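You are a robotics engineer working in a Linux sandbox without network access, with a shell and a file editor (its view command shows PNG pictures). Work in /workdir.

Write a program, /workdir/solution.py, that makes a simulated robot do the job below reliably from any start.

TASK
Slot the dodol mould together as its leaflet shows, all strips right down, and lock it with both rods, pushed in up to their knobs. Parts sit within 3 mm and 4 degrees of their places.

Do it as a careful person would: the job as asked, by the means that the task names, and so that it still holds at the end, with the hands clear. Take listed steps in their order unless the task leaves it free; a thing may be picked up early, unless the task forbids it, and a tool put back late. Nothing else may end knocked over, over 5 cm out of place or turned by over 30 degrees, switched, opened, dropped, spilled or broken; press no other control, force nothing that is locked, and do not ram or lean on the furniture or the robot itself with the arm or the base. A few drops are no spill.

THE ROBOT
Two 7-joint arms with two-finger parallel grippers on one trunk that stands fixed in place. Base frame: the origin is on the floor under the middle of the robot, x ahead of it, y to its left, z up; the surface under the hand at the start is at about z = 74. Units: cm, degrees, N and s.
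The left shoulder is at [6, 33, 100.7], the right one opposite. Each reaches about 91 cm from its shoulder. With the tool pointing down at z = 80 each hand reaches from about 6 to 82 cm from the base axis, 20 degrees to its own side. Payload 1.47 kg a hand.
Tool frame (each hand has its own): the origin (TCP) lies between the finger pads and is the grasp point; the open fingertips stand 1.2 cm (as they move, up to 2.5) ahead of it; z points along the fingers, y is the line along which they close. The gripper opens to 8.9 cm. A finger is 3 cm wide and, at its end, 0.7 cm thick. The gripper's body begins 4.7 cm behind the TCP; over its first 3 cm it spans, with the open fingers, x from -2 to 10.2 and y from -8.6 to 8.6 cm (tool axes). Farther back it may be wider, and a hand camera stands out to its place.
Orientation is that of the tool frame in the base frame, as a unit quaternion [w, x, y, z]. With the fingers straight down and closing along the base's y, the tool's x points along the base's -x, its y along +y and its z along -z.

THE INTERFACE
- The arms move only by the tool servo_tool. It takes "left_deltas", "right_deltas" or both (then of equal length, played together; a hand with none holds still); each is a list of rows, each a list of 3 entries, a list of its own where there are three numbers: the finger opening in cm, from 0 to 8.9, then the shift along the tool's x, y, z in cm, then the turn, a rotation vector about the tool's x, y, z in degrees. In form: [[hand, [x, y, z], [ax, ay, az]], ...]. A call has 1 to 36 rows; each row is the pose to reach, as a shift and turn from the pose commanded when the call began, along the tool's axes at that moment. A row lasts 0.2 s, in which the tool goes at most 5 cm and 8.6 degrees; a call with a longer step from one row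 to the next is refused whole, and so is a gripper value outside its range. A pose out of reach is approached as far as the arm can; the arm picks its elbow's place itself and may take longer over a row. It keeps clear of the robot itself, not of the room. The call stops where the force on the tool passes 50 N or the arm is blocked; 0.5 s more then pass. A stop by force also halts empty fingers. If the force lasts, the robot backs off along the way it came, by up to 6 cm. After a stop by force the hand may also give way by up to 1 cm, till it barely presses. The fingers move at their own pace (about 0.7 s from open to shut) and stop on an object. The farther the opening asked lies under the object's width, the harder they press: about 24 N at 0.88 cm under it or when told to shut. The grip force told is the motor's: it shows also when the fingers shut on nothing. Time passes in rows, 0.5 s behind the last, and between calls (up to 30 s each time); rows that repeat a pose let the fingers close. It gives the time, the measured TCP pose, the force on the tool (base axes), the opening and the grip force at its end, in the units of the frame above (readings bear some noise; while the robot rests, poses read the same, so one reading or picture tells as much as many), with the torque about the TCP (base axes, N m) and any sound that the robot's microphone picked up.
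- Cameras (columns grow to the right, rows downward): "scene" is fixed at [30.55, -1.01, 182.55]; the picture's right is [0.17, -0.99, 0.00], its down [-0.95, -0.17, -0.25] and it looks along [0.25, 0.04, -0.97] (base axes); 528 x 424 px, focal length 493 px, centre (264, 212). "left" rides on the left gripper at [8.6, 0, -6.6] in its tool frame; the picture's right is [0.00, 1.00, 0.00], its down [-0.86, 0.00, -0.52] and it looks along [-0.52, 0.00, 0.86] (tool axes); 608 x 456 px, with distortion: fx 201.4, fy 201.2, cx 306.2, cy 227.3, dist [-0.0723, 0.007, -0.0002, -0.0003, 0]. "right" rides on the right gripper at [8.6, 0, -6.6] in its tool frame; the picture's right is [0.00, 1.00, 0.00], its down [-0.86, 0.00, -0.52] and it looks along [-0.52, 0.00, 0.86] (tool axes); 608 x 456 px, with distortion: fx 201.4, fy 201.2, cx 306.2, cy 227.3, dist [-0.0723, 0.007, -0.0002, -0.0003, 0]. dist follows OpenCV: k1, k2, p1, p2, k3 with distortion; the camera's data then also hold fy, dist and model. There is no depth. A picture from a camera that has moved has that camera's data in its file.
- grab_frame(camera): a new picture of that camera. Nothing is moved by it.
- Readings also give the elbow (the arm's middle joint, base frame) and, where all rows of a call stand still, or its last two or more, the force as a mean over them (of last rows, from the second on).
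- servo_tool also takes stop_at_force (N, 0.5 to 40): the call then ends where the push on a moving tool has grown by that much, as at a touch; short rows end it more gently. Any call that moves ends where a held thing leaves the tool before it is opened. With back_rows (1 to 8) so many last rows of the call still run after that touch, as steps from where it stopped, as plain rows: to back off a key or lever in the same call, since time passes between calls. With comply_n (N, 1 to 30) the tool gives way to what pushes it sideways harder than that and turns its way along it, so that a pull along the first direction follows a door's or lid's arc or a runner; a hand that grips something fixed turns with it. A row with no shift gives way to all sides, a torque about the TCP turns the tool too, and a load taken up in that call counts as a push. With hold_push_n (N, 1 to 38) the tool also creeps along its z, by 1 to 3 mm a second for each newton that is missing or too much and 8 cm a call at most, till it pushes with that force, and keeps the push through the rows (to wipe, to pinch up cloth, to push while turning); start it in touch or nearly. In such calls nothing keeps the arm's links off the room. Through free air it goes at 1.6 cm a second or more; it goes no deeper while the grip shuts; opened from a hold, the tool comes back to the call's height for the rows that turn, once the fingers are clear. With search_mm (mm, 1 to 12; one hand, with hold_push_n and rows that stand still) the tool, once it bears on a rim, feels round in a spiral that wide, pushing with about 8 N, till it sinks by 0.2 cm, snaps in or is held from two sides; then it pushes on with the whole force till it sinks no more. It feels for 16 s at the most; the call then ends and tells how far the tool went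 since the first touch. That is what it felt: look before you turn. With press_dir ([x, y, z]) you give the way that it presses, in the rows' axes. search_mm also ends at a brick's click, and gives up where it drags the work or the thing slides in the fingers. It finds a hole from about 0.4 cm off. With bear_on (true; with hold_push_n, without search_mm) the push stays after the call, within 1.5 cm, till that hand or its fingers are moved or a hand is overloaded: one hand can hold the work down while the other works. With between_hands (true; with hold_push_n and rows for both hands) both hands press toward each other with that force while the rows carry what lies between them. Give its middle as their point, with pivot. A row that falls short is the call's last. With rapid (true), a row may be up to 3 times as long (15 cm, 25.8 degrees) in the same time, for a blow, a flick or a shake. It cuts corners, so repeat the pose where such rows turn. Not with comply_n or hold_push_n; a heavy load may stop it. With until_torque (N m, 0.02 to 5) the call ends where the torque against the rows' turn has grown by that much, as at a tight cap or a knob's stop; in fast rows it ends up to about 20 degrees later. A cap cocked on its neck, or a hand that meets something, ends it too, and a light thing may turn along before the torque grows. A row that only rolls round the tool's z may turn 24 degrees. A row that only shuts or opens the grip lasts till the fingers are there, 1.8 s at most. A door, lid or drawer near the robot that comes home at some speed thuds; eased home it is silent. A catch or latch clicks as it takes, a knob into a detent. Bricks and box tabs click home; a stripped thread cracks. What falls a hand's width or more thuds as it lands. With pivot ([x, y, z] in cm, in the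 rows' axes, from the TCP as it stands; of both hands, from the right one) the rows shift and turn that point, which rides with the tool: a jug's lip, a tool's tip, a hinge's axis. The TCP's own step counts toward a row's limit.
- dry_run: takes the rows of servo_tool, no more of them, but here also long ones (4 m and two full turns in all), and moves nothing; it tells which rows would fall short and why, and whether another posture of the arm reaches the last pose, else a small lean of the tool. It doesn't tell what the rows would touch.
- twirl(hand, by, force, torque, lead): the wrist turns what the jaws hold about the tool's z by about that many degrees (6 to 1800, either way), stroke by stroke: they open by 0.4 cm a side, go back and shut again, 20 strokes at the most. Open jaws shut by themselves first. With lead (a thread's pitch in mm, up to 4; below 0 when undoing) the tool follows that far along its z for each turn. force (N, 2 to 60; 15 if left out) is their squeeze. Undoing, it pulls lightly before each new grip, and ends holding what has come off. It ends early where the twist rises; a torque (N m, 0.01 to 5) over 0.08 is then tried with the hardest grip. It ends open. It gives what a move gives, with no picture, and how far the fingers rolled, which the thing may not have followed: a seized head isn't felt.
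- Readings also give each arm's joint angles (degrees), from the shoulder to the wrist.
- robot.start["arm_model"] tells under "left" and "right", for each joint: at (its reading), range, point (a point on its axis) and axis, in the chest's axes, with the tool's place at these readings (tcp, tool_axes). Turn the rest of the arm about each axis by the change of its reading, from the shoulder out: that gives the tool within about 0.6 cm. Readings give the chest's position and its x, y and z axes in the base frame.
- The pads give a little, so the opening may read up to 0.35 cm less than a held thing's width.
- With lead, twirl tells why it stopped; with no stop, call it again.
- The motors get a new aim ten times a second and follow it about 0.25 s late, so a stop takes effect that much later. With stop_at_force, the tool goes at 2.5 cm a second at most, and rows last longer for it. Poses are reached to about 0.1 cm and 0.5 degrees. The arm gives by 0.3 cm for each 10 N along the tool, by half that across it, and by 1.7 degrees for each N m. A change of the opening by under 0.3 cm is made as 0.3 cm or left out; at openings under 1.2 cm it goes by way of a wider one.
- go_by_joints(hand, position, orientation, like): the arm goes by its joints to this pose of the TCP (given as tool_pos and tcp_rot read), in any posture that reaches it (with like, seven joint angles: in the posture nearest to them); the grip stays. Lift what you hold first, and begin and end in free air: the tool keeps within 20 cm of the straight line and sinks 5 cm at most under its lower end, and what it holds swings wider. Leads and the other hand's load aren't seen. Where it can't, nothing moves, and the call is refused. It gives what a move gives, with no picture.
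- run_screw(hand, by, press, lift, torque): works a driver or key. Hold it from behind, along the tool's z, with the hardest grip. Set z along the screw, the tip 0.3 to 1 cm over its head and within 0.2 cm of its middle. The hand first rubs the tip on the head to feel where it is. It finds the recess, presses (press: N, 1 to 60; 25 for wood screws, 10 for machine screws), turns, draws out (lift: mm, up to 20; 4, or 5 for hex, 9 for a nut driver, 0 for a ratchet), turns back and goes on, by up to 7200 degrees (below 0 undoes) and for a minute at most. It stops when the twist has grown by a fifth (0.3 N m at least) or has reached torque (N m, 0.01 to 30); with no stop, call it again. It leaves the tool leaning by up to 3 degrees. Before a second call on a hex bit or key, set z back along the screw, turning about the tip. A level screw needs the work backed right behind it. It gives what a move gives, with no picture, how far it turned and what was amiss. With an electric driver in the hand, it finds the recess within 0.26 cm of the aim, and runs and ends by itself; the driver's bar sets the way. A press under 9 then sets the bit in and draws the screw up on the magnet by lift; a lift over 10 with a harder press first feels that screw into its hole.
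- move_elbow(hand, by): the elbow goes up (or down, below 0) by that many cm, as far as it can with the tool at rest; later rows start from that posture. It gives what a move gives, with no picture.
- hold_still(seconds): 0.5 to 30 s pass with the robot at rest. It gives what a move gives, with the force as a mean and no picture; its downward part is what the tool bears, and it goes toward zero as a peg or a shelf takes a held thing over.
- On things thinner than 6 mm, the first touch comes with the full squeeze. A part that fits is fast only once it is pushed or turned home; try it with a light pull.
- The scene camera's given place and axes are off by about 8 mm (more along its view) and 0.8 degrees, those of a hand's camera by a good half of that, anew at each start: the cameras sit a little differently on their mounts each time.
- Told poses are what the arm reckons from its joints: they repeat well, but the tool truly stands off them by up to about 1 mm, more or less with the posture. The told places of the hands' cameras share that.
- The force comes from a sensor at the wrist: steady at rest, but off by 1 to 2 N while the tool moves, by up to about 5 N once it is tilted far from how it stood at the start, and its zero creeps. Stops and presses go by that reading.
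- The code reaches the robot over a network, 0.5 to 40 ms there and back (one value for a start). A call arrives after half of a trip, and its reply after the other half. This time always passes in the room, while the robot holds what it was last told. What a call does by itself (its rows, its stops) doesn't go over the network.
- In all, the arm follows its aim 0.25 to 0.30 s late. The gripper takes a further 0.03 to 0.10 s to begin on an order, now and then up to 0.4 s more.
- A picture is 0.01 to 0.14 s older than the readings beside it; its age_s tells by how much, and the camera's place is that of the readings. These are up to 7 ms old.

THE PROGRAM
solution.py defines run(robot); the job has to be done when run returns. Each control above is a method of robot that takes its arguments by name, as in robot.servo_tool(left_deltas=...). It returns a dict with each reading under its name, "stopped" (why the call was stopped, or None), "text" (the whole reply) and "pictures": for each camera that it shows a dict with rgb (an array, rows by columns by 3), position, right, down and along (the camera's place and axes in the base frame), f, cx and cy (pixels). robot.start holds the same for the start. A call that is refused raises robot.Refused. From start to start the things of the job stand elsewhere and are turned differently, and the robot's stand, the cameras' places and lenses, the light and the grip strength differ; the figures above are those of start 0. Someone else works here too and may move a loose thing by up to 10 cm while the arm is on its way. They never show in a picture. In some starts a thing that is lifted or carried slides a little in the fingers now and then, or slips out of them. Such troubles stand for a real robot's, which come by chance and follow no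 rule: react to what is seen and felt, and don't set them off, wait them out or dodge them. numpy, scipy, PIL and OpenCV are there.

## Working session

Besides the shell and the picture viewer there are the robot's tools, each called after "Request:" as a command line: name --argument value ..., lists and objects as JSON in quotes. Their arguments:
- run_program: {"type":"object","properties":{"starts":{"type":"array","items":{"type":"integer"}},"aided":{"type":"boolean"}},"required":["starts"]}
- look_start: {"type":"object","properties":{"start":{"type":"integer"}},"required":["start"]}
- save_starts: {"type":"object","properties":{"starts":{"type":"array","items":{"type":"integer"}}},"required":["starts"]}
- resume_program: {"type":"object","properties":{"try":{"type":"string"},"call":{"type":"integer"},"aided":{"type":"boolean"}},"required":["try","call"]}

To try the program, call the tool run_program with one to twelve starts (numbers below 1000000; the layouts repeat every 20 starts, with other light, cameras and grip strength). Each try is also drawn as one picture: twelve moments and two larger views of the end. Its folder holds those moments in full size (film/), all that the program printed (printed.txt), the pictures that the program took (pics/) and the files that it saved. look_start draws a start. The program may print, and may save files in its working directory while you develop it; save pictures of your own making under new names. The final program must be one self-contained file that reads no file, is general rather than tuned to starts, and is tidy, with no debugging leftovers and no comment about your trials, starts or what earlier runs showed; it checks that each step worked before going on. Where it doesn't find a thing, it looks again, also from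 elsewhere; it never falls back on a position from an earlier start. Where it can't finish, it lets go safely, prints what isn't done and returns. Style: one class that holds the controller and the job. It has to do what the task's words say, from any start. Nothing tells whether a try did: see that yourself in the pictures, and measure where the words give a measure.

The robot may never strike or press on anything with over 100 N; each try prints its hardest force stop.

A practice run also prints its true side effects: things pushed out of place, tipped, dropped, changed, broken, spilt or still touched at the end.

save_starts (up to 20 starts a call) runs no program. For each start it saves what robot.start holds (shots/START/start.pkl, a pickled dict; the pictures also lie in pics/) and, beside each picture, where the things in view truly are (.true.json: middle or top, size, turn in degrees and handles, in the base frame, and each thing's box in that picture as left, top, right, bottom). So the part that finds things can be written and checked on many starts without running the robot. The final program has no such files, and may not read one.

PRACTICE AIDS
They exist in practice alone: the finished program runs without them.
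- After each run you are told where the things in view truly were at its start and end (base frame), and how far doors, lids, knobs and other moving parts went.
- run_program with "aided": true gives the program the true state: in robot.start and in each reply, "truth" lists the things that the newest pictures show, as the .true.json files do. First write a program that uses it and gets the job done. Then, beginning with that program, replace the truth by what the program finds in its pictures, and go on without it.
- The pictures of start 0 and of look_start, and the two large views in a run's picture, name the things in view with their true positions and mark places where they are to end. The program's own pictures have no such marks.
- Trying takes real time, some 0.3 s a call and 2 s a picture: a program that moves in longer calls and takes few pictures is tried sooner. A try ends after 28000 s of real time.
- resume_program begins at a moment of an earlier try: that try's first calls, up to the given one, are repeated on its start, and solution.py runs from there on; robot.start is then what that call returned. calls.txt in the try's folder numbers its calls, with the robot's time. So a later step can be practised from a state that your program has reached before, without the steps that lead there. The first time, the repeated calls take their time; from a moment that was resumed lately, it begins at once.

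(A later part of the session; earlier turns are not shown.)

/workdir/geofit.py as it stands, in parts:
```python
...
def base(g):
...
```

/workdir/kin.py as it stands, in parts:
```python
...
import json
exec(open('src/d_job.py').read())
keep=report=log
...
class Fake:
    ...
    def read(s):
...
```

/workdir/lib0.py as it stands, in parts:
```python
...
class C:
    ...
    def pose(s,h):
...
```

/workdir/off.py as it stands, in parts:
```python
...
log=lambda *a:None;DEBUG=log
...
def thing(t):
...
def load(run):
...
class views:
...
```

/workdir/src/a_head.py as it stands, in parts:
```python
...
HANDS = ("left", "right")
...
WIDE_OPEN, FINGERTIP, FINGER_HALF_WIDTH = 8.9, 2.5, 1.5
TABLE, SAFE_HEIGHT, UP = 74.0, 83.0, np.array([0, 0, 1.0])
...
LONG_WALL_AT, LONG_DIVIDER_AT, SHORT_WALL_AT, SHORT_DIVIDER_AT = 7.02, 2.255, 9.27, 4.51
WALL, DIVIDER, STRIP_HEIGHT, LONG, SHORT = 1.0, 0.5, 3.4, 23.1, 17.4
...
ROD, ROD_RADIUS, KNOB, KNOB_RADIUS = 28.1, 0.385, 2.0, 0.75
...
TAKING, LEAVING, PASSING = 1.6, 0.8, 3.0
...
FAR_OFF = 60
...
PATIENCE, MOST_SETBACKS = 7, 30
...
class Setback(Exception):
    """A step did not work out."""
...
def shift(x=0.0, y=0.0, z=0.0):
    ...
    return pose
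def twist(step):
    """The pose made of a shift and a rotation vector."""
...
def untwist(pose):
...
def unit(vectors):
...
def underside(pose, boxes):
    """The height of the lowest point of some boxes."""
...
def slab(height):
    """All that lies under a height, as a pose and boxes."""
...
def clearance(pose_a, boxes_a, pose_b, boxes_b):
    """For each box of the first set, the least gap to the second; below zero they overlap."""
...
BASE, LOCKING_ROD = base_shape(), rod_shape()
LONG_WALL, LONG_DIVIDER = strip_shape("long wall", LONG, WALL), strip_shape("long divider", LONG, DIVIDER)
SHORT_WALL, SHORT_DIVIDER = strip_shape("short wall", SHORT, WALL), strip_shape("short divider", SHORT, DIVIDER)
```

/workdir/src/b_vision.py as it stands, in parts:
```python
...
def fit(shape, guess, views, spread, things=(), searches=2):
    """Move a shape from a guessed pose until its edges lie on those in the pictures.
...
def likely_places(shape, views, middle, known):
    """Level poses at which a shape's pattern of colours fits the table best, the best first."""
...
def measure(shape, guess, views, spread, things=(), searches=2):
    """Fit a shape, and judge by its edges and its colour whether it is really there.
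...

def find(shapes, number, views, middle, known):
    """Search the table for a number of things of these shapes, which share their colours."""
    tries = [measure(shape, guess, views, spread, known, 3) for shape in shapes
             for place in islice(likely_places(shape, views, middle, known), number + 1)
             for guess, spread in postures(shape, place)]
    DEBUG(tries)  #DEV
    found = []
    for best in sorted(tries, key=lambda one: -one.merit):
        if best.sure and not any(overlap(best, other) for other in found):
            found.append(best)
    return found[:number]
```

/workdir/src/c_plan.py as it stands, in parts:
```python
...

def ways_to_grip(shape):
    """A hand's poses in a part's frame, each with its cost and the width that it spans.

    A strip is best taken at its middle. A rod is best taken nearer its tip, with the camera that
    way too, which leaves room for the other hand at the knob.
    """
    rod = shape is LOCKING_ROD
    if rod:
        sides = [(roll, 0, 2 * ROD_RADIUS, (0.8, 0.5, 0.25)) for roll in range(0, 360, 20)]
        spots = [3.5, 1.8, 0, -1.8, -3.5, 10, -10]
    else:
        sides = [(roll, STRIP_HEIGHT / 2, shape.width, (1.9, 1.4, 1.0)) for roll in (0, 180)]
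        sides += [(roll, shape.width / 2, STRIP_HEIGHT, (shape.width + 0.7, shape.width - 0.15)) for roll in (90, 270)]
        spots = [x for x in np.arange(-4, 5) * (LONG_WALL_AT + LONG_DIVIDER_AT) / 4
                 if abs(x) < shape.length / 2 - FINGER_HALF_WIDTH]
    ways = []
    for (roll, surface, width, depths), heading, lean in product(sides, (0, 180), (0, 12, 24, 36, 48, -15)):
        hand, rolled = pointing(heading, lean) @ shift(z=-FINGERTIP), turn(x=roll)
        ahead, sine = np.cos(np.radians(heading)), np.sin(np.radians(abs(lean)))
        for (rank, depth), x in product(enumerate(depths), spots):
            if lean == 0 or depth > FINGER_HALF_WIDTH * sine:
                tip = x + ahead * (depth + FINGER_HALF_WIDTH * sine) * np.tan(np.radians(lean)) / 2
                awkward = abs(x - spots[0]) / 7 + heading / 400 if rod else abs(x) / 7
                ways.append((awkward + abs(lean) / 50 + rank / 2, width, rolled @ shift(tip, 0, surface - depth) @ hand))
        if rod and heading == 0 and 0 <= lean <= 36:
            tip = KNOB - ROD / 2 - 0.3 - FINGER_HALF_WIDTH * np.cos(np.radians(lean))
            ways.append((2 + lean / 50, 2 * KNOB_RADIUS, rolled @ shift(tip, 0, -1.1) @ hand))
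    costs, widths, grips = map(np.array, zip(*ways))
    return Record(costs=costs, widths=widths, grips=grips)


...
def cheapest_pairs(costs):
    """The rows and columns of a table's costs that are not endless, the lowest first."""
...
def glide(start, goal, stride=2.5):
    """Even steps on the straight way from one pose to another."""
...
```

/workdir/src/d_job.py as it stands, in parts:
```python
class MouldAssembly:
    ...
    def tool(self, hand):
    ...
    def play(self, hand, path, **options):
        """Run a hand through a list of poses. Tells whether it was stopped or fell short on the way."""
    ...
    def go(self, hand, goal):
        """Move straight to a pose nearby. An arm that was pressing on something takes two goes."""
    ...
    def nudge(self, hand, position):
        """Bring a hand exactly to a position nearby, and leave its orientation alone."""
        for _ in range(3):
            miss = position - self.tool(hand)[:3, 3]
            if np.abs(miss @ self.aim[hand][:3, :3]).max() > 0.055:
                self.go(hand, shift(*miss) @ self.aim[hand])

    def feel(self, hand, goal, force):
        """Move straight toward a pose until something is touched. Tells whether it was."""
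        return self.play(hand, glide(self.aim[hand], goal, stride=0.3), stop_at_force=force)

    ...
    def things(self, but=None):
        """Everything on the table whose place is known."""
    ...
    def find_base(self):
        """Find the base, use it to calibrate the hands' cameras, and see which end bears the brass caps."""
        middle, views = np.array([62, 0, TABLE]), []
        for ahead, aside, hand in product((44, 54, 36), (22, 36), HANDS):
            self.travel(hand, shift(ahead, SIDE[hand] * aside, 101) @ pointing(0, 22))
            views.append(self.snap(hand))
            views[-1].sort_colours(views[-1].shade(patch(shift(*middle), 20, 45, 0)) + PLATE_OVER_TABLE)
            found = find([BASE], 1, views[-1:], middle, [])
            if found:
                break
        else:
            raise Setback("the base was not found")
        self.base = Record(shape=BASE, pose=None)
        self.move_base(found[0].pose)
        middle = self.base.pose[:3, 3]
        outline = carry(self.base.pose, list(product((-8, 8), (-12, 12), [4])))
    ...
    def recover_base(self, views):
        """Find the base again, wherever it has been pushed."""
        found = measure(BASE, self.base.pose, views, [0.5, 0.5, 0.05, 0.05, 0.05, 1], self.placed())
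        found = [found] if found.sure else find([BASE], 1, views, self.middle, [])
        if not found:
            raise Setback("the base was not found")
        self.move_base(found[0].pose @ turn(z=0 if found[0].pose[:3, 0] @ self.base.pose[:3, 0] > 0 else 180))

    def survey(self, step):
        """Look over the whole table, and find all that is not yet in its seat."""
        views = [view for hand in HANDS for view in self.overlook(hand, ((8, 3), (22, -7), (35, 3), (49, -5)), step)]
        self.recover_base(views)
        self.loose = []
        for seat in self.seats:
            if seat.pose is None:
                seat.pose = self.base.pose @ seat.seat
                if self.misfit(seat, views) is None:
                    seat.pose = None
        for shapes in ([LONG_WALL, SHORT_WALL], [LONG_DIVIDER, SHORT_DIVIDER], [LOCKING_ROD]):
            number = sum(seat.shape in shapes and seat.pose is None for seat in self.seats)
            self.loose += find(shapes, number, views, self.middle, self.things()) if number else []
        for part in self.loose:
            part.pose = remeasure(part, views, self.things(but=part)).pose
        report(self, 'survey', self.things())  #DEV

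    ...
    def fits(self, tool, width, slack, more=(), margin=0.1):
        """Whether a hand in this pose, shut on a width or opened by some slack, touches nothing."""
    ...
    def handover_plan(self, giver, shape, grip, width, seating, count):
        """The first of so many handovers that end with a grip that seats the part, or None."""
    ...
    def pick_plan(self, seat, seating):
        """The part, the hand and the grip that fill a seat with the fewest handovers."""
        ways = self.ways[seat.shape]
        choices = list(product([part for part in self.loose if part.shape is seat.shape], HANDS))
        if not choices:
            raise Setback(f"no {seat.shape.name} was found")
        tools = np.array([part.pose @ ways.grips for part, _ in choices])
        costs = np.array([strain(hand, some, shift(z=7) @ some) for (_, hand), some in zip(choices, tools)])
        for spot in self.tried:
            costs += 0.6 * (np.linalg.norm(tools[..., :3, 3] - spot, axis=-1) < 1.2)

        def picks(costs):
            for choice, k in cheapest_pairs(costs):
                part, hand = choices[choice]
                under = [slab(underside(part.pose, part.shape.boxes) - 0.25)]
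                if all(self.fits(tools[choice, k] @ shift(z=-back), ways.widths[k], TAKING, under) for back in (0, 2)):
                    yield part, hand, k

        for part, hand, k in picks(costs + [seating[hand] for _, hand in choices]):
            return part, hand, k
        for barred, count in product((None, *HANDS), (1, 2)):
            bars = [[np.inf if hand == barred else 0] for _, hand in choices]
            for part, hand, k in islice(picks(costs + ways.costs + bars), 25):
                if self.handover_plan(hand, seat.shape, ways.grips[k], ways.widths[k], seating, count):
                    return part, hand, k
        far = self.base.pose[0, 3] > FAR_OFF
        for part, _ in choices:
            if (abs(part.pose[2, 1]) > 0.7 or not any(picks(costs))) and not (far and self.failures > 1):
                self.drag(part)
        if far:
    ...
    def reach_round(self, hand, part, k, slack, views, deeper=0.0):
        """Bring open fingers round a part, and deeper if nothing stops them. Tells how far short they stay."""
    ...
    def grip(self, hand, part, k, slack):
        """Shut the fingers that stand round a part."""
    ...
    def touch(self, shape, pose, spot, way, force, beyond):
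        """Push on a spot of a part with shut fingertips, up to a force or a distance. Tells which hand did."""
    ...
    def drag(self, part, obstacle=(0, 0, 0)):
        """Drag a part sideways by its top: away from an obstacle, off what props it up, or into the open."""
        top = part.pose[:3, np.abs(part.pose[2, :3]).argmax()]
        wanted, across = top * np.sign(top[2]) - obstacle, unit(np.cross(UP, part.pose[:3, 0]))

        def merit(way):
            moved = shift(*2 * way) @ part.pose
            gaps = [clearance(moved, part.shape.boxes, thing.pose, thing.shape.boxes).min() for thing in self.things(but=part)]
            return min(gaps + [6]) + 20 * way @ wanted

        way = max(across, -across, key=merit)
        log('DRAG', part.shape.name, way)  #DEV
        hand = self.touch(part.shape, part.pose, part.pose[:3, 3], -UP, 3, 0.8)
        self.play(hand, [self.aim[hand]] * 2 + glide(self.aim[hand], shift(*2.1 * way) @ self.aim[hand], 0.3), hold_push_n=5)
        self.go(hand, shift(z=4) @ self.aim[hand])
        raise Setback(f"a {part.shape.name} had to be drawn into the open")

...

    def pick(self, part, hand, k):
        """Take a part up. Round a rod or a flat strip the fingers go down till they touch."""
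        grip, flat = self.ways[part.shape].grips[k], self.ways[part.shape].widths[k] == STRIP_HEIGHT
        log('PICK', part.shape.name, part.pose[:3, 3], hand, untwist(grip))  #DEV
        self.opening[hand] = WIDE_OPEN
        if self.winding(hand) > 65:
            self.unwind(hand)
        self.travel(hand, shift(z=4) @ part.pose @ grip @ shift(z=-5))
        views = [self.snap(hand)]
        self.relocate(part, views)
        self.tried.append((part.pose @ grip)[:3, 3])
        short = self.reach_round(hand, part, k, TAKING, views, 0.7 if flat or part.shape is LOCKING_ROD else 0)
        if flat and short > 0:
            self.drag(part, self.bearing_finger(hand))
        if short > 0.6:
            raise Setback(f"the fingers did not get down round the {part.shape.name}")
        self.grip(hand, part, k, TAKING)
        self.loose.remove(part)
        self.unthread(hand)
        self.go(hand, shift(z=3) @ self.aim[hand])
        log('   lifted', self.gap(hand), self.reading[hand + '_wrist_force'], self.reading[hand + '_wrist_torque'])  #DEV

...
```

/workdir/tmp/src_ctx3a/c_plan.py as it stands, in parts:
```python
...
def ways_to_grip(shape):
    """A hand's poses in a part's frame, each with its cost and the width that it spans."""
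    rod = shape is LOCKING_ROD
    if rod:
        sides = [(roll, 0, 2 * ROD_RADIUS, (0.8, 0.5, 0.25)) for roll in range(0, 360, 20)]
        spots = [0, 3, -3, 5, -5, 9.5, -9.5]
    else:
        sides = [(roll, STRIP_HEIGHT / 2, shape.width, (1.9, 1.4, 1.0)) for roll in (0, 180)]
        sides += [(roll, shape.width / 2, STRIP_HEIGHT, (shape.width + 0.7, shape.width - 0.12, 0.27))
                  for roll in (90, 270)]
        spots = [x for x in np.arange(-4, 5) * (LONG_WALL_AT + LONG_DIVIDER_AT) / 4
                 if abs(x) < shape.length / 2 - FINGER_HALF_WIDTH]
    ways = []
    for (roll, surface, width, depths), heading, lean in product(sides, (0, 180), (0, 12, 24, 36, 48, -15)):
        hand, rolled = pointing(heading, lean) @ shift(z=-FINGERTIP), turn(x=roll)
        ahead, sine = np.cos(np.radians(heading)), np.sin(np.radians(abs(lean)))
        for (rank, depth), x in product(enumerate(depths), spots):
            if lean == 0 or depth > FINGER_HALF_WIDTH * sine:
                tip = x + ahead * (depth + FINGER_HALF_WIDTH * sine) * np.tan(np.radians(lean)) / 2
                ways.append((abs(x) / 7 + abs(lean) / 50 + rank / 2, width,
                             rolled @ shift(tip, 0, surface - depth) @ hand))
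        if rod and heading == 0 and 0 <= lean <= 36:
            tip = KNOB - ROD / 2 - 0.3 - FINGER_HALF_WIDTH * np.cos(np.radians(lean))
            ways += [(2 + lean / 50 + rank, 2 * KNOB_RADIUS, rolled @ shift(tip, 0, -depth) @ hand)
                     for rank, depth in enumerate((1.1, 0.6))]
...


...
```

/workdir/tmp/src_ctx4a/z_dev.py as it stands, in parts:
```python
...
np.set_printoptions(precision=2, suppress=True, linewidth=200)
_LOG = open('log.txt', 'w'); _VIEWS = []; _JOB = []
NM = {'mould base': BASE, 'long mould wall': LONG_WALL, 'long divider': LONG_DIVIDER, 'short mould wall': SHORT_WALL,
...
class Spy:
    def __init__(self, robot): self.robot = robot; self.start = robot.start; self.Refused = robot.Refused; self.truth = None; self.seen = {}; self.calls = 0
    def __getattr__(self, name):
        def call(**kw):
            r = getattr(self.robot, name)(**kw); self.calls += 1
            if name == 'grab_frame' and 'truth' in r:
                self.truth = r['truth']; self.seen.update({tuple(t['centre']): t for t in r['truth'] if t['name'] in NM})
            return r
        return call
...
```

```bash
cd /workdir; grep -v "pic \|view " runs/022_start44/log.txt | awk '$1>320 && $1<400' | cut -c1-170 | head -60
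```

```text
321.3    misfit 210 0.25 0.36 [-0.22  0.06 -0.08 -0.22  0.02 -0.09]
321.3    misfit 187 0.28 0.39 [-0.1  -0.26 -0.21 -0.1  -0.15 -0.01]
321.3    misfit 186 0.20 0.03 [ 0.26  0.02 -0.12  0.26 -0.02 -0.14]
321.3    misfit 201 0.19 0.04 [-0.04 -0.05 -0.17 -0.04 -0.06 -0.11]
321.3    misfit 257 0.20 0.06 [-0.07 -0.21  0.25 -0.07 -0.18  0.37]
321.3    misfit 269 0.39 0.00 [ 0.59  0.14 -0.27  0.59  0.22 -0.33]
321.3    misfit 277 0.33 0.00 [-0.11 -0.17 -0.15 -0.11 -0.1  -0.3 ]
321.3   survey base [65.26 -1.5  74.  ] yaw 0.5 tilt 0 share 0.00 
321.3   survey long wall [72.27 -1.43 77.5 ] yaw 90.5 tilt 0 share 0.00 
321.3   survey long wall [58.24 -1.56 77.5 ] yaw 90.5 tilt 0 share 0.00 
321.3   survey long divider [67.51 -1.48 77.5 ] yaw 90.5 tilt 0 share 0.00 
321.3   survey long divider [63.   -1.52 77.5 ] yaw 90.5 tilt 0 share 0.00 
321.3   survey short wall [ 57.37 -34.36  77.76] yaw 7.3 tilt 14 share 0.64 
321.3   survey short wall [ 55.23 -17.67  74.5 ] yaw 0.1 tilt 90 share 0.54 
321.3   survey short divider [ 63.35 -41.27  77.  ] yaw -0.7 tilt 1 share 0.71 
321.3   survey long divider [ 80.52 -15.76  79.15] yaw 93.4 tilt 60 share 0.55 BAD [ 13.02 -14.36   1.65] tilt 0
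321.3   survey short divider [ 63.45 -32.09  76.95] yaw -0.8 tilt 0 share 0.74 
321.3   survey rod [64.27 16.98 75.61] yaw -0.9 tilt 0 share 0.60 BAD [ 0.17 -0.02  0.01] tilt 0
321.3   survey rod [64.26 20.77 75.74] yaw -0.9 tilt 0 share 0.57 
321.3 PICK short wall [ 57.37 -34.36  77.76] right [ -4.64   0.     2.8  180.     0.     0.  ]
344.5    relocate short wall 36 0.84 1.00 [ 0.45  0.13 -0.75  1.58 13.2   0.4 ]
349.8    relocate short wall 69 0.65 0.95 [-0.08 -0.06 -0.03 -2.15 -1.84 -0.11]
349.8    grip miss [-0.11 -0.08  0.16 -2.13  1.77  0.05] False [ 53.31 -34.82  79.88]
352.3    shut 0.99 [-0.6, 0.2, 0.0] [-0.05, -0.09, 0.0]
353.5    lifted 0.99 [-0.6, 0.5, -0.4] [-0.1, -0.07, -0.01]
361.4    base 405 0.55 [-0.12  0.03 -0.02 -0.18  0.04  0.02]
361.4    sight 114 0.71 0.96 [ -0.57  -0.07   0.68  -1.61 -11.05  -0.41]
364.0    astray right [-0.53  0.15 -0.35 -0.41  2.84  0.17] None [-0.3, 0.2, -0.3] 0.99
364.0    base 296 0.64 [-0.02  0.05  0.01 -0.18  0.03  0.05]
364.0    sight 106 0.70 0.96 [ 0.06  0.01  0.02 -0.12 -0.03 -0.15]
364.0    line up [-0.2  -0.24  0.65 -0.54 -2.86 -0.36]
365.5    astray right [-0.55  0.24 -0.31 -0.37  2.64  0.38] None [-0.4, 0.2, -0.4] 0.99
365.5    base 285 0.64 [ 0.02 -0.05 -0.04 -0.19  0.04 -0.03]
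365.5    sight 106 0.72 0.96 [-0.03 -0.04 -0.02  0.1   0.2  -0.04]
365.5    line up [-0.38 -0.28  0.56 -0.32 -2.44 -0.37]
367.0    astray right [-0.62  0.25 -0.06 -0.49  2.1   0.4 ] None [-0.3, 0.4, -0.4] 0.99
367.0    base 286 0.59 [ 0.    0.04  0.02 -0.18  0.06  0.02]
367.0    sight 105 0.72 0.97 [-0.    0.04  0.    0.16 -0.18  0.06]
367.0    line up [-0.48 -0.31  0.32 -0.39 -2.27 -0.3 ]
368.6    astray right [-0.68  0.36 -0.09 -0.23  2.04  0.31] None [-0.3, 0.3, -0.2] 0.99
368.6    base 280 0.61 [ 0.01 -0.04 -0.04 -0.2   0.05  0.04]
368.6    sight 107 0.72 0.96 [-0.01 -0.02 -0.06  0.11  0.09  0.11]
368.6    line up [-0.54 -0.39  0.3  -0.17 -1.94 -0.24]
370.1    astray right [-0.6   0.39 -0.18 -0.    0.   -0.  ] None [-0.2, 0.4, -0.3] 0.99
370.9    astray right [-0.6   0.39 -0.17 -0.    0.   -0.  ] None [-0.4, 0.3, -0.3] 0.99
371.7    astray right [-0.57  0.35 -0.11 -0.    0.   -0.  ] None [0.1, 0.3, 0.4] 0.99
373.5    astray right [-0.69 -0.02 -3.5   0.34  0.   -0.03] stopped in row 6 (right hand): the force on the tool changed by as much as was asked; the commanded pose now l
373.5    lowered 3.58 [-0.6, 0.3, 0.4] [-0.08, -0.04, 0.01]
375.6    astray right [-0.75  0.36  0.06 -0.29  1.94 -0.1 ] None [-0.6, 0.3, -0.2] 0.99
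375.6    base 287 0.57 [-0.01 -0.   -0.02 -0.19  0.07 -0.03]
375.6    sight 102 0.72 0.96 [-0.04  0.   -0.01 -0.21  0.4   0.12]
375.6    line up [-0.68 -0.37  0.21 -0.46 -1.54  0.26]
377.1    astray right [-0.71  0.35  0.17 -0.52  1.42 -0.2 ] None [-0.4, 0.1, -0.4] 0.99
377.1    base 286 0.59 [-0.    0.   -0.02 -0.16  0.06 -0.  ]
377.1    sight 100 0.70 0.96 [ 0.02  0.01  0.05  0.17  0.08 -0.13]
377.1    line up [-0.64 -0.36  0.11 -0.29 -1.35  0.14]
378.9    astray right [-0.77  0.4   0.15 -0.05  0.89  0.33] None [-0.5, 0.3, -0.3] 0.99
378.9    base 283 0.60 [ 0.02  0.   -0.02 -0.2   0.06  0.03]
378.9    sight 101 0.70 0.97 [ 0.04 -0.01 -0.01  0.08 -0.1  -0.05]
378.9    line up [-0.71 -0.44  0.06 -0.03 -0.98 -0.42]
```

```bash
cd /workdir; cp -r src tmp/src_ctx5a; python3 - <<'EOF'
import re
def sub(path, old, new, count=1):
    s = open(path).read()
    assert s.count(old) >= 1, (path, old)
    open(path, 'w').write(s.replace(old, new, count))

sub('src/c_plan.py', '''def ways_to_grip(shape):''', '''def grip_spots(shape):
    """The places along a part at which it may be gripped, the best first.

    A strip is best taken at its middle. A rod is best taken nearer its tip, which leaves room for
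    the other hand at the knob.
    """
    if shape is LOCKING_ROD:
        return [3.5, 1.8, 0, -1.8, -3.5, 10, -10]
    spots = np.array(sorted(range(-4, 5), key=abs)) * (LONG_WALL_AT + LONG_DIVIDER_AT) / 4
    return spots[np.abs(spots) < shape.length / 2 - FINGER_HALF_WIDTH]


def finger_room(shape, pose, things):
    """At each grip spot, the gap between a part and the things round it."""
    low, high = shape.boxes[:, 0].min(0)[1:], shape.boxes[:, 1].max(0)[1:]
    pieces = np.array([[(x - FINGER_HALF_WIDTH, *low), (x + FINGER_HALF_WIDTH, *high)] for x in grip_spots(shape)])
    return np.min([clearance(pose, pieces, thing.pose, thing.shape.boxes) for thing in things], axis=0)


def ways_to_grip(shape):''')
sub('src/c_plan.py', '''    """A hand's poses in a part's frame, each with its cost and the width that it spans.

    A strip is best taken at its middle. A rod is best taken nearer its tip, with the camera that
    way too, which leaves room for the other hand at the knob.
    """
    rod = shape is LOCKING_ROD
    if rod:
        sides = [(roll, 0, 2 * ROD_RADIUS, (0.8, 0.5, 0.25)) for roll in range(0, 360, 20)]
        spots = [3.5, 1.8, 0, -1.8, -3.5, 10, -10]
    else:
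        sides = [(roll, STRIP_HEIGHT / 2, shape.width, (1.9, 1.4, 1.0)) for roll in (0, 180)]
        sides += [(roll, shape.width / 2, STRIP_HEIGHT, (shape.width + 0.7, shape.width - 0.15)) for roll in (90, 270)]
        spots = [x for x in np.arange(-4, 5) * (LONG_WALL_AT + LONG_DIVIDER_AT) / 4
                 if abs(x) < shape.length / 2 - FINGER_HALF_WIDTH]
    ways = []
''', '''    """A hand's poses in a part's frame, each with its cost and the width that it spans."""
    rod, spots, ways = shape is LOCKING_ROD, grip_spots(shape), []
    if rod:
        sides = [(roll, 0, 2 * ROD_RADIUS, (0.8, 0.5, 0.25)) for roll in range(0, 360, 20)]
    else:
        sides = [(roll, STRIP_HEIGHT / 2, shape.width, (1.9, 1.4, 1.0, 0.7)) for roll in (0, 180)]
        sides += [(roll, shape.width / 2, STRIP_HEIGHT, (shape.width + 0.7, shape.width - 0.15)) for roll in (90, 270)]
''')
sub('src/c_plan.py', '''                awkward = abs(x - spots[0]) / 7 + heading / 400 if rod else abs(x) / 7
''', '''                awkward = abs(x - spots[0]) / 7 + rod * heading / 400
''')

sub('src/d_job.py', '''                self.go(hand, shift(*miss) @ self.aim[hand])

''', '''                self.go(hand, shift(*miss) @ self.aim[hand])
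        if np.linalg.norm(position - self.tool(hand)[:3, 3]) > 0.25:
            raise Setback(f"the {hand} arm falls short of its place")

''')
sub('src/d_job.py', '''        for shapes in ([LONG_WALL, SHORT_WALL], [LONG_DIVIDER, SHORT_DIVIDER], [LOCKING_ROD]):
            number = sum(seat.shape in shapes and seat.pose is None for seat in self.seats)
            self.loose += find(shapes, number, views, self.middle, self.things()) if number else []
''', '''        for colour in ("brown", "white", "yellow"):
            wanted = [seat.shape for seat in self.seats if seat.shape.colour == colour and seat.pose is None]
            self.loose += find(wanted, views, self.middle, self.things())
''')
sub('src/d_job.py', 'found = find([BASE], 1, views[-1:], middle, [])', 'found = find([BASE], views[-1:], middle, [])')
sub('src/d_job.py', 'find([BASE], 1, views, self.middle, [])', 'find([BASE], views, self.middle, [])')
sub('src/b_vision.py', '''def find(shapes, number, views, middle, known):
    """Search the table for a number of things of these shapes, which share their colours."""
    tries = [measure(shape, guess, views, spread, known, 3) for shape in shapes
             for place in islice(likely_places(shape, views, middle, known), number + 1)
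''', '''def find(wanted, views, middle, known):
    """Search the table for a thing of each of the wanted shapes, which share their colours."""
    tries = [measure(shape, guess, views, spread, known, 3) for shape in dict.fromkeys(wanted)
             for place in islice(likely_places(shape, views, middle, known), len(wanted) + 1)
''')
sub('src/b_vision.py', '    return found[:number]', '    return found[:len(wanted)]')

sub('src/d_job.py', '''        """The part, the hand and the grip that fill a seat with the fewest handovers."""''',
 '''        """The part, hand, grip and slack that fill a seat with the fewest handovers."""''')
sub('src/d_job.py', '''        def picks(costs):
            for choice, k in cheapest_pairs(costs):
                part, hand = choices[choice]
                under = [slab(underside(part.pose, part.shape.boxes) - 0.25)]
                if all(self.fits(tools[choice, k] @ shift(z=-back), ways.widths[k], TAKING, under) for back in (0, 2)):
                    yield part, hand, k

        for part, hand, k in picks(costs + [seating[hand] for _, hand in choices]):
            return part, hand, k
        for barred, count in product((None, *HANDS), (1, 2)):
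            bars = [[np.inf if hand == barred else 0] for _, hand in choices]
            for part, hand, k in islice(picks(costs + ways.costs + bars), 25):
                if self.handover_plan(hand, seat.shape, ways.grips[k], ways.widths[k], seating, count):
                    return part, hand, k
        far = self.base.pose[0, 3] > FAR_OFF
        for part, _ in choices:
            if (abs(part.pose[2, 1]) > 0.7 or not any(picks(costs))) and not (far and self.failures > 1):
''', '''        def picks(costs, slack):
            for choice, k in cheapest_pairs(costs):
                part, hand = choices[choice]
                under = [slab(underside(part.pose, part.shape.boxes) - 0.25)]
                if all(self.fits(tools[choice, k] @ shift(z=-back), ways.widths[k], slack, under) for back in (0, 2)):
                    yield part, hand, k, slack

        for slack in (TAKING, LEAVING):
            for plan in picks(costs + [seating[hand] for _, hand in choices], slack):
                return plan
            for barred, count in product((None, *HANDS), (1, 2)):
                bars = [[np.inf if hand == barred else 0] for _, hand in choices]
                for part, hand, k, _ in islice(picks(costs + ways.costs + bars, slack), 25):
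                    if self.handover_plan(hand, seat.shape, ways.grips[k], ways.widths[k], seating, count):
                        return part, hand, k, slack
        far = self.base.pose[0, 3] > FAR_OFF
        for part, _ in choices:
            if (abs(part.pose[2, 1]) > 0.7 or not any(picks(costs, LEAVING))) and not (far and self.failures > 1):
''')
sub('src/d_job.py', '''    def pick(self, part, hand, k):''', '''    def pick(self, part, hand, k, slack):''')
sub('src/d_job.py', '''hand, untwist(grip))  #DEV
        self.opening[hand] = WIDE_OPEN''', '''hand, untwist(grip), slack)  #DEV
        self.opening[hand] = WIDE_OPEN''')
sub('src/d_job.py', 'self.reach_round(hand, part, k, TAKING, views,', 'self.reach_round(hand, part, k, slack, views,')
sub('src/d_job.py', 'self.grip(hand, part, k, TAKING)', 'self.grip(hand, part, k, slack)')
sub('src/d_job.py', '''        """Drag a part sideways by its top: away from an obstacle, off what props it up, or into the open."""
        top = part.pose[:3, np.abs(part.pose[2, :3]).argmax()]
        wanted, across = top * np.sign(top[2]) - obstacle, unit(np.cross(UP, part.pose[:3, 0]))

        def merit(way):
            moved = shift(*2 * way) @ part.pose
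            gaps = [clearance(moved, part.shape.boxes, thing.pose, thing.shape.boxes).min() for thing in self.things(but=part)]
            return min(gaps + [6]) + 20 * way @ wanted

        way = max(across, -across, key=merit)
        log('DRAG', part.shape.name, way)  #DEV
        hand = self.touch(part.shape, part.pose, part.pose[:3, 3], -UP, 3, 0.8)
        self.play(hand, [self.aim[hand]] * 2 + glide(self.aim[hand], shift(*2.1 * way) @ self.aim[hand], 0.3), hold_push_n=5)
''', '''        """Drag a part by its top: away from an obstacle, off what props it up, or to where fingers fit."""
        top = part.pose[:3, np.abs(part.pose[2, :3]).argmax()]
        wanted, along = top * np.sign(top[2]) - obstacle, unit(part.pose[:3, 0] * [1, 1, 0])
        moves = [side * move for side in (-1, 1)
                 for move in [4 * along] + [stroke * np.cross(UP, along) for stroke in (1, 1.5, 2.1)]]

        def merit(move):
            gaps = finger_room(part.shape, shift(*move) @ part.pose, self.things(but=part))
            return min(gaps.max(), 3) + 2 * min(gaps.min(), 0) + 10 * move @ wanted - np.linalg.norm(move) / 5

        move = max(moves, key=merit)
        log('DRAG', part.shape.name, move)  #DEV
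        hand = self.touch(part.shape, part.pose, part.pose[:3, 3], -UP, 3, 0.8)
        start = self.aim[hand]
        self.play(hand, [start] * 2 + glide(start, shift(*move) @ start, 0.3), hold_push_n=5)
''')
EOF
grep -n "find(" kin.py t*.py off.py | head -20; cat kin.py
```

```text
t25.py:8:off.DEBUG=dbg;print(len(find([LOCKING_ROD],2,vs,th[0].pose[:3,3],known)))
t25.py:10:off.DEBUG=dbg;print(len(find([LOCKING_ROD],2,vs,th[0].pose[:3,3],known)))
t3.py:11:    B=find([BASE],1,F[:1],np.array([62,0,74.]),[])[0]
t3.py:21:        Fd=find(shapes,n,W,B.pose[:3,3],K);K+=Fd
# kinematic dry run of the whole job on the true layouts; args: starts (>=20: base displaced at random)
import os
os.environ['OMP_NUM_THREADS']=os.environ['OPENBLAS_NUM_THREADS']='1'
from off import *
import json
exec(open('src/d_job.py').read())
keep=report=log
class Refused(Exception):pass
class Fake:
    Refused=Refused
    def __init__(s,S):
        s.start=S;s.T={h:toolof(S,h) for h in HANDS};s.gap=dict.fromkeys(HANDS,8.9);s.t=0;s.width=dict.fromkeys(HANDS,0);s.reach=0;s.calls=0
    def read(s):
        r={'stopped':None,'time_s':s.t};s.calls+=1
        for h in HANDS:
            r[h+'_tool_pos']=s.T[h][:3,3];r[h+'_tcp_rot']=np.roll(Rotation.from_matrix(s.T[h][:3,:3]).as_quat(),1);r[h+'_finger_gap']=s.gap[h]
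            r[h+'_joint angles']=[0]*7;r[h+'_wrist_force']=r[h+'_wrist_torque']=0
        return r
    def servo_tool(s,**k):
        for h in HANDS:
            if h+'_deltas' in k:
                T0=prev=s.T[h];assert len(k[h+'_deltas'])<=36
                for g,a,b in k[h+'_deltas']:
                    T=T0@twist(np.r_[a,b]);d=untwist(inv(prev)@T);assert np.linalg.norm(d[:3])<=5 and np.linalg.norm(d[3:])<=8.6,d
                    prev=T;s.t+=.2;p=posture(h,T)
                    if p.reach>64.7 or p.bend<3 or abs(p.roll)>172 or p.reach<20: s.odd.add('%s %s%s%s'%(s.job.tag,'R%.0f'%p.reach if not 20<p.reach<64.7 else '','B' if p.bend<3 else '','roll' if abs(p.roll)>172 else ''))
                s.T[h]=T;s.gap[h]=max(g,s.width[h]) if g==0 else g;s.t+=.5
        return s.read()
    def go_by_joints(s,hand,position,orientation,like):
        s.T[hand]=toolof({'a_tool_pos':position,'a_tcp_rot':orientation},'a');return s.read()
class J(MouldAssembly):
    tag=''
    def snap(s,h):return None
    def relocate(s,p,v):pass
    def sight(s,h,v):pass
    def follow_base(s,v,t=()):pass
    def recover_base(s,v):pass
    def misfit(s,seat,v):return np.zeros((2,3))
    def find_base(s):
        s.base=Record(shape=BASE,pose=None);s.move_base(s.true_base);s.plate={1:1}
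        middle=s.base.pose[:3,3];outline = carry(s.base.pose, list(product((-8, 8), (-12, 12), [4])))
        for hand in HANDS:
            outward = bearing(middle - SHOULDER[hand])
            for roll, lean, eye in ((-70, 15, (-3, 6, 24)), (0, 30, (-6, 0, 22)), (70, 15, (0, -3, 24))):
                s.look(hand, outline, middle + np.multiply(eye, [1, SIDE[hand], 1]),pointing(outward + SIDE[hand] * roll, lean))
    def survey(s,step):
        for hand in HANDS: s.overlook(hand, ((8, 3), (22, -7), (35, 3), (49, -5)), step)
        if not step: s.loose=s.true_loose;s.move_base(s.later_base)
    def grip(s,hand,part,k,slack):
        w=s.ways[part.shape];s.robot.width[hand]=w.widths[k]
        s.out.append(('>' if slack==PASSING else ' ')+'%s(%.0f,%.0f)'%(hand[0].upper(),w.grips[k][0,3],np.degrees(np.arcsin(abs(w.grips[k][0,2])))))
        if slack==PASSING: s.out.append('[%.0f,%.0f]'%tuple(np.degrees(np.arccos(min(1,-s.aim[h][2,2]))) for h in (OTHER[hand],hand)))
        super().grip(hand,part,k,slack)
    def drag(s,part,o=(0,0,0)):
        s.out.append(' DRAG')
        try:super().drag(part,o)
        finally:
            m=[h for h in HANDS if s.opening[h]==0]
            if m:part.pose=levelled(shift(*(s.aim[m[0]][:3,3]-part.pose[:3,3])*[1,1,0])@part.pose);part.pose=shift(z=74-underside(part.pose,part.shape.boxes))@part.pose
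    def draw_base(s):
        s.out.append(' DRAW');B=s.base.pose
        try:super().draw_base()
        except Setback as e:
            if 'drawn' in str(e): s.move_base(B@shift(-2.2))
            raise
    def install(s,seat):
        s.tag='s%d'%s.seats.index(seat);super().install(seat)
        if os.environ.get('MORE'):
            s.inspect(seat);s.press(seat,np.array([[-.5,0,.3],[-.5,0,0]]))
def one(st):
    L=st%20
    S=pickle.load(open(f'shots/{L}/start.pkl','rb'));T={}
    for f in glob.glob(f'shots/{L}/pics/*.true.json'):
        d=json.load(open(f));d=d['things'] if isinstance(d,dict) else d
        for t in d:
            if t['name'] in NM:T[tuple(t['centre'])]=t
    th=[thing(t) for t in T.values()]
    R=Fake(S);j=R.job=J(R);j.out=[];R.odd=set();B=[t for t in th if t.shape is BASE][0].pose
    if B[0,0]<0:B=B@turn(z=180)
    j.true_base=j.later_base=B;j.true_loose=[t for t in th if t.shape.colour]
    if st>=20:
        rng=np.random.default_rng(st);j.later_base=shift(rng.uniform(-8,4) if st<100 else rng.uniform(3,8),rng.uniform(-4,4))@B@turn(z=rng.uniform(-10,10))
    j.out.append('gap%.1f'%min(clearance(j.later_base,BASE.boxes,t.pose,t.shape.boxes).min() for t in j.true_loose))
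    msgs=[]
    global print
    P=print;print=lambda *a:msgs.append(j.tag+' '+' '.join(map(str,a)));t0=time.time()
    try:j.run()
    finally:print=P
    return '%d %s %.0f cpu%.0f t%.0f calls%d n%d %s\n     %s %s'%(st,j.base.pose[:2,3].round(),bearing(j.base.pose[:,0]),time.time()-t0,R.t,R.calls,len(th),''.join(j.out),[m for m in dict.fromkeys(msgs) if 'locked' not in m],sorted(R.odd)[:8])
if __name__=='__main__':
    from multiprocessing import Pool
    with Pool(os.cpu_count()) as p:
        for r in p.imap(one,[int(a) for a in sys.argv[1:]]):print(r,flush=True)
```

```bash
cd /workdir; python3 - <<'EOF'
def sub(path, old, new, count=1):
    s = open(path).read()
    assert s.count(old) >= 1, (path, old)
    open(path, 'w').write(s.replace(old, new, count))
sub('src/d_job.py', '''            return min(gaps.max(), 3) + 2 * min(gaps.min(), 0) + 10 * move @ wanted - np.linalg.norm(move) / 5
''', '''            outlying = abs(part.pose[0, 3] + move[0] - self.middle[0] + 4)
            return (min(gaps.max(), 3) + 2 * min(gaps.min(), 0) + 10 * move @ wanted
                    - np.linalg.norm(move) / 5 - outlying / 20)
''')
sub('src/z_dev.py', '''        def call(**kw):
            r = getattr(self.robot, name)(**kw); self.calls += 1
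''', '''        def call(**kw):
            hit = INJECT and name == 'servo_tool' and self.inject(kw)
            r = getattr(self.robot, name)(**kw); self.calls += 1
            if hit: r = dict(r, stopped='injected')
''')
sub('src/z_dev.py', '''    def __getattr__(self, name):''', '''    plan = {}; rng = np.random.default_rng()
    def inject(self, kw):
        job = _JOB[0]; key = next(iter(kw)); hand = key.split('_')[0]; load = job.held[hand]; rows = kw[key]
        if not load or len(kw) > 1 or all(job.held.values()) or np.abs(rows[-1][1]).max() < 1: return False
        n = sum(s.done for s in job.seats)
        if n not in self.plan: self.plan[n] = int(self.rng.uniform(3, 26)) if self.rng.random() < INJECT else 1e9
        r = self.plan[n]; self.plan[n] -= len(rows)
        if not 0 <= r < len(rows): return False
        self.plan[n] = 1e9; rows = [list(x) for x in (rows + [rows[-1]] * 9)[:r + 4]]; rows += [list(rows[-1]) for _ in range(5)]
        for x in rows[r:r + 4]: x[0] = load.gap + 1.5
        kw[key] = rows; log('INJECT', load.shape.name, (job.aim[hand] @ twist(np.r_[rows[r][1], rows[r][2]]) @ load.place)[:3, 3]); return True
    def __getattr__(self, name):''')
sub('src/z_dev.py', '''_LOG = open''', '''INJECT = 0
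if INJECT: MOST_SETBACKS = 60
_LOG = open''')
EOF
cat build.sh; sed -i 's/def drag(s,part,o=(0,0,0)):/def drag(s,part,o=(0,0,0)):/' kin.py; nproc; time python3 kin.py 0 4 11 13 17 8 2>&1 | cut -c1-260
```

```text
#!/bin/sh
cd /workdir
if [ "$1" = final ]; then cat src/[a-y]_*.py | grep -v '#DEV$' > solution.py; else cat src/*.py > solution.py; fi
python3 -m py_compile solution.py && wc -l solution.py
2
0 [55.  8.] -6 cpu16 t616 calls259 n12 gap4.5 L(0,0) L(2,0)>R(-5,0)[30,60] L(0,0) L(0,0) L(0,0) R(0,0) L(0,0) R(0,0) R(0,0) L(4,0)>R(-14,12)[0,12] L(4,0)>R(-14,12)[0,12]
     [] []
4 [65. -1.] 1 cpu15 t617 calls255 n12 gap0.3 L(3,15) L(0,0) L(0,0) L(0,0) R(-5,0) R(2,0)>L(-5,0)[60,30] R(0,0) R(0,0) R(0,0) L(4,0)>R(-14,12)[0,12] L(4,0)>R(-14,12)[0,12]
     [] []
11 [49.  9.] 4 cpu19 t591 calls251 n12 gap3.9 L(0,0) L(0,15) L(0,0) L(0,15) L(0,0) L(0,0)>R(5,15)[30,61] L(0,0) R(0,0) R(0,0) L(4,0)>R(-14,12)[0,12] L(4,0)>R(-14,12)[0,12]
     [] []
13 [70. -2.] 6 cpu15 t670 calls272 n12 gap4.4 L(-10,24) L(0,0) L(-3,12) L(0,15) R(-5,0) DRAG R(0,0)>L(-5,15)[60,33] R(-0,12) R(-0,12) R(-0,12) L(4,0)>R(-14,12)[0,12] L(4,0)>R(-14,12)[0,12]
     ['s5 Setback: a short wall had to be drawn into the open'] ['s4 R65', 's5 R65']
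17 [69.  8.] 5 cpu12 t558 calls235 n12 gap3.6 L(-3,12) L(0,0) L(0,0) L(0,0) R(-5,24) R(-5,0) L(-5,12) R(-0,12) R(-0,12) L(4,0)>R(-14,12)[0,12] L(2,0)>R(-15,24)[0,24]
     [] []
8 [68. -2.] 4 cpu13 t574 calls239 n12 gap4.8 L(-5,24) L(0,0) L(-0,12) L(0,0) R(-5,0) R(0,0) R(-0,12) R(-0,12) R(-0,12) L(4,0)>R(-14,12)[0,12] L(0,0)>R(-15,36)[0,36]
     [] []
real	0m47.900s
user	1m26.943s
sys	0m1.280s
```

```bash
cd /workdir; ./build.sh; grep -n "" runs/022_start52/calls.txt | sed -n '236,290p' | cut -c1-100 | awk 'NR%3==0'
```

```text
1714 solution.py
238:238 481.8 s servo_tool
241:241 488.9 s servo_tool
244:244 492.0 s grab_frame
247:247 500.3 s servo_tool
250:250 503.4 s grab_frame
253:253 512.3 s servo_tool
256:256 534.0 s servo_tool
259:259 538.8 s servo_tool
262:262 546.8 s servo_tool
265:265 554.6 s servo_tool
268:268 558.9 s servo_tool
271:271 563.0 s grab_frame
274:274 570.7 s servo_tool
277:277 576.4 s servo_tool
280:280 582.3 s grab_frame
283:283 606.5 s servo_tool
286:286 614.1 s servo_tool
289:289 622.4 s go_by_joints
```

Request:
resume_program --try "022_start52" --call 252

```text
start 52: the program ran to its end; ended at 1397 s after 436 calls; force stops 0; side effects: none; picture: runs/023_start52/film.png
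truly, at the start (base frame, cm): mould base middle [56.2, 12.9, 77.5], turned -82.0 degrees; long divider middle [50.3, 53.4, 76.9], turned 0.0 degrees; long mould wall middle [50.3, 48.9, 76.9], turned 0.0 degrees; long mould wall middle [50.3, 44.4, 76.9], turned 0.0 degrees; long divider middle [50.3, 40.4, 76.9], turned 0.0 degrees; short divider middle [54.4, -8.3, 76.9], turned -1.0 degrees; short mould wall middle [54.3, -12.9, 76.9], turned -1.0 degrees; short divider middle [54.2, -17.5, 76.9], turned -1.0 degrees; short mould wall middle [54.1, -22.1, 76.9], turned -1.0 degrees; short divider middle [54.0, -26.7, 76.9], turned -1.0 degrees; locking rod middle [50.4, 36.1, 75.6], turned 180.0 degrees; locking rod middle [50.4, 32.4, 75.6], turned 180.0 degrees; mould strip board middle [54.2, -17.5, 75.1], turned -91.0 degrees; mould rod board middle [50.3, 42.9, 75.1], turned -90.0 degrees
truly, at the end (base frame, cm): mould base middle [56.3, 13.0, 77.5], turned -82.0 degrees; long divider middle [54.1, 12.6, 77.5], turned -82.0 degrees; long mould wall middle [63.3, 14.0, 77.5], turned -82.0 degrees; long mould wall middle [49.4, 11.9, 77.5], turned -82.0 degrees; long divider middle [58.6, 13.3, 77.5], turned -82.0 degrees; short divider middle [55.7, 17.4, 77.5], turned 8.0 degrees; short mould wall middle [55.0, 22.1, 77.5], turned 8.0 degrees; short divider middle [56.4, 13.0, 77.5], turned 8.0 degrees; short mould wall middle [57.7, 3.8, 77.5], turned 8.0 degrees; short divider middle [57.0, 8.5, 77.5], turned 8.0 degrees; locking rod middle [63.5, 12.8, 79.6], turned -82.0 degrees; locking rod middle [49.6, 10.8, 79.6], turned -82.0 degrees; mould rod board middle [50.4, 43.5, 75.1], turned -91.0 degrees; stirrer pan middle [73.0, -46.5, 77.6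], turned -90.0 degrees; mould strip board middle [54.2, -17.3, 75.1], turned -91.0 degrees; gear arm middle [61.5, -75.9, 78.6], turned -90.0 degrees
Setback: a short wall had to be drawn into the open
Setback: a short wall had to be drawn into the open
Setback: a short wall had to be drawn into the open
The mould is slotted together and locked.
```

```bash
cd /workdir; grep -v "pic \|view \|  base \|misfit" runs/023_start52/log.txt | grep -E "survey short wall|DRAG|TOUCH|SETB|PICK|grip miss|shut|HANDOVER|lowered|calibrated|relocate short wall" | cut -c1-150 | head -40
```

```text
543.5 calibrated [56.15 12.95 74.   -0.06  0.07  7.82] [array([ 0.32,  0.23,  0.59, -0.38,  0.14,  0.69]), array([ 0.56,  0.02, -0.73, -0.03,  0.22, -
582.2   survey short wall [54.97 22.17 77.5 ] yaw 8.0 tilt 0 share 0.00 
582.2   survey short wall [ 54.23 -19.41  78.33] yaw -0.7 tilt 61 share 0.40 
642.0 PICK long divider [58.51 13.26 77.54] left [ -0.   -0.    2.3   0.  180.    0. ] 1.6
658.3    grip miss [-0.02 -0.06  0.1   0.37  0.12 -0.19] False [58.62 13.33 79.99]
660.9    shut 0.52 [-2.8, -0.4, 0.4] [-0.02, 0.04, 0.18]
679.1    lowered 0.01 [-0.6, 0.3, 2.6] [-0.22, -0.01, -0.06]
682.9 PICK long divider [54.05 12.64 77.53] left [ -0.   -0.    2.3   0.  180.    0. ] 1.6
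697.5    grip miss [-0.01 -0.03 -0.05  0.18 -0.13  0.4 ] False [54.19 12.69 79.85]
700.1    shut 0.52 [-2.7, -0.4, -0.2] [-0.03, 0.03, 0.13]
716.6    lowered -0.00 [-1.1, 0.4, 3.1] [-0.21, 0.03, -0.12]
730.3 DRAG short wall [-0.02 -2.1   0.  ]
730.3 TOUCH right [ 54.23 -19.41  85.83 180.     0.     0.  ] 4.032073887614605
745.3 SETBACK a short wall had to be drawn into the open
783.8   survey short wall [54.99 22.11 77.5 ] yaw 7.8 tilt 0 share 0.00 
783.8   survey short wall [ 54.15 -20.34  76.73] yaw 179.2 tilt 90 share 0.45 
783.8 DRAG short wall [-0.02 -1.5   0.  ]
783.8 TOUCH right [ 54.15 -20.34  84.23 180.     0.     0.  ] 4.498582187373586
811.2 SETBACK a short wall had to be drawn into the open
857.5   survey short wall [54.96 22.18 77.5 ] yaw 7.8 tilt 0 share 0.00 
857.5   survey short wall [ 54.18 -20.94  76.74] yaw -1.9 tilt 89 share 0.41 
857.5 DRAG short wall [-0.03 -1.    0.  ]
857.5 TOUCH right [ 54.18 -20.94  84.24 180.     0.     0.  ] 4.480278426040236
885.2 SETBACK a short wall had to be drawn into the open
925.1   survey short wall [54.96 22.15 77.5 ] yaw 7.8 tilt 0 share 0.00 
925.1   survey short wall [ 54.27 -21.85  76.77] yaw 174.2 tilt 90 share 0.48 
925.1 PICK short wall [ 54.27 -21.85  76.77] right [  -0.     -2.15    0.     -0.   -127.28 -127.28] 1.6
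943.6    relocate short wall 88 0.61 0.93 [-0.03  0.17 -0.04  0.08 -0.1   0.08]
949.3    relocate short wall 150 0.62 0.94 [-0.01 -0.08 -0.01 -0.25 -0.    0.32]
949.3    grip miss [ 0.06 -0.07 -0.83  0.11  0.34 -0.05] False [ 54.24 -21.87  78.  ]
951.7    shut 3.4 [0.2, -0.4, -0.6] [0.08, 0.04, 0.01]
952.9 HANDOVER right [ 50.84   6.75  92.   -30.     0.     0.  ] [  5.1    0.     3.11 178.46   0.   -23.49]
973.4    relocate short wall 125 0.68 0.99 [-0.01 -0.    0.   -0.11 -0.01  0.04]
973.4    grip miss [-0.01  0.02  0.02 -0.1   0.11  0.11] False [55.23  8.44 94.56]
976.0    shut 1.0 [0.0, -3.7, 1.4] [0.21, 0.12, -0.04]
1009.9    lowered 0.01 [-0.2, -0.6, 3.8] [0.21, 0.13, 0.06]
1013.9 PICK short divider [54.22 -8.23 76.93] left [ -0.   -0.    2.3   0.  180.    0. ] 1.6
1031.4    grip miss [ 0.01  0.07 -0.05 -0.1   0.06  0.  ] False [54.35 -8.09 79.29]
1033.7    shut 0.48 [0.2, -0.8, -0.6] [0.12, 0.04, 0.01]
1052.5    lowered 0.02 [-0.5, -0.7, 1.9] [0.13, -0.17, 0.01]
```

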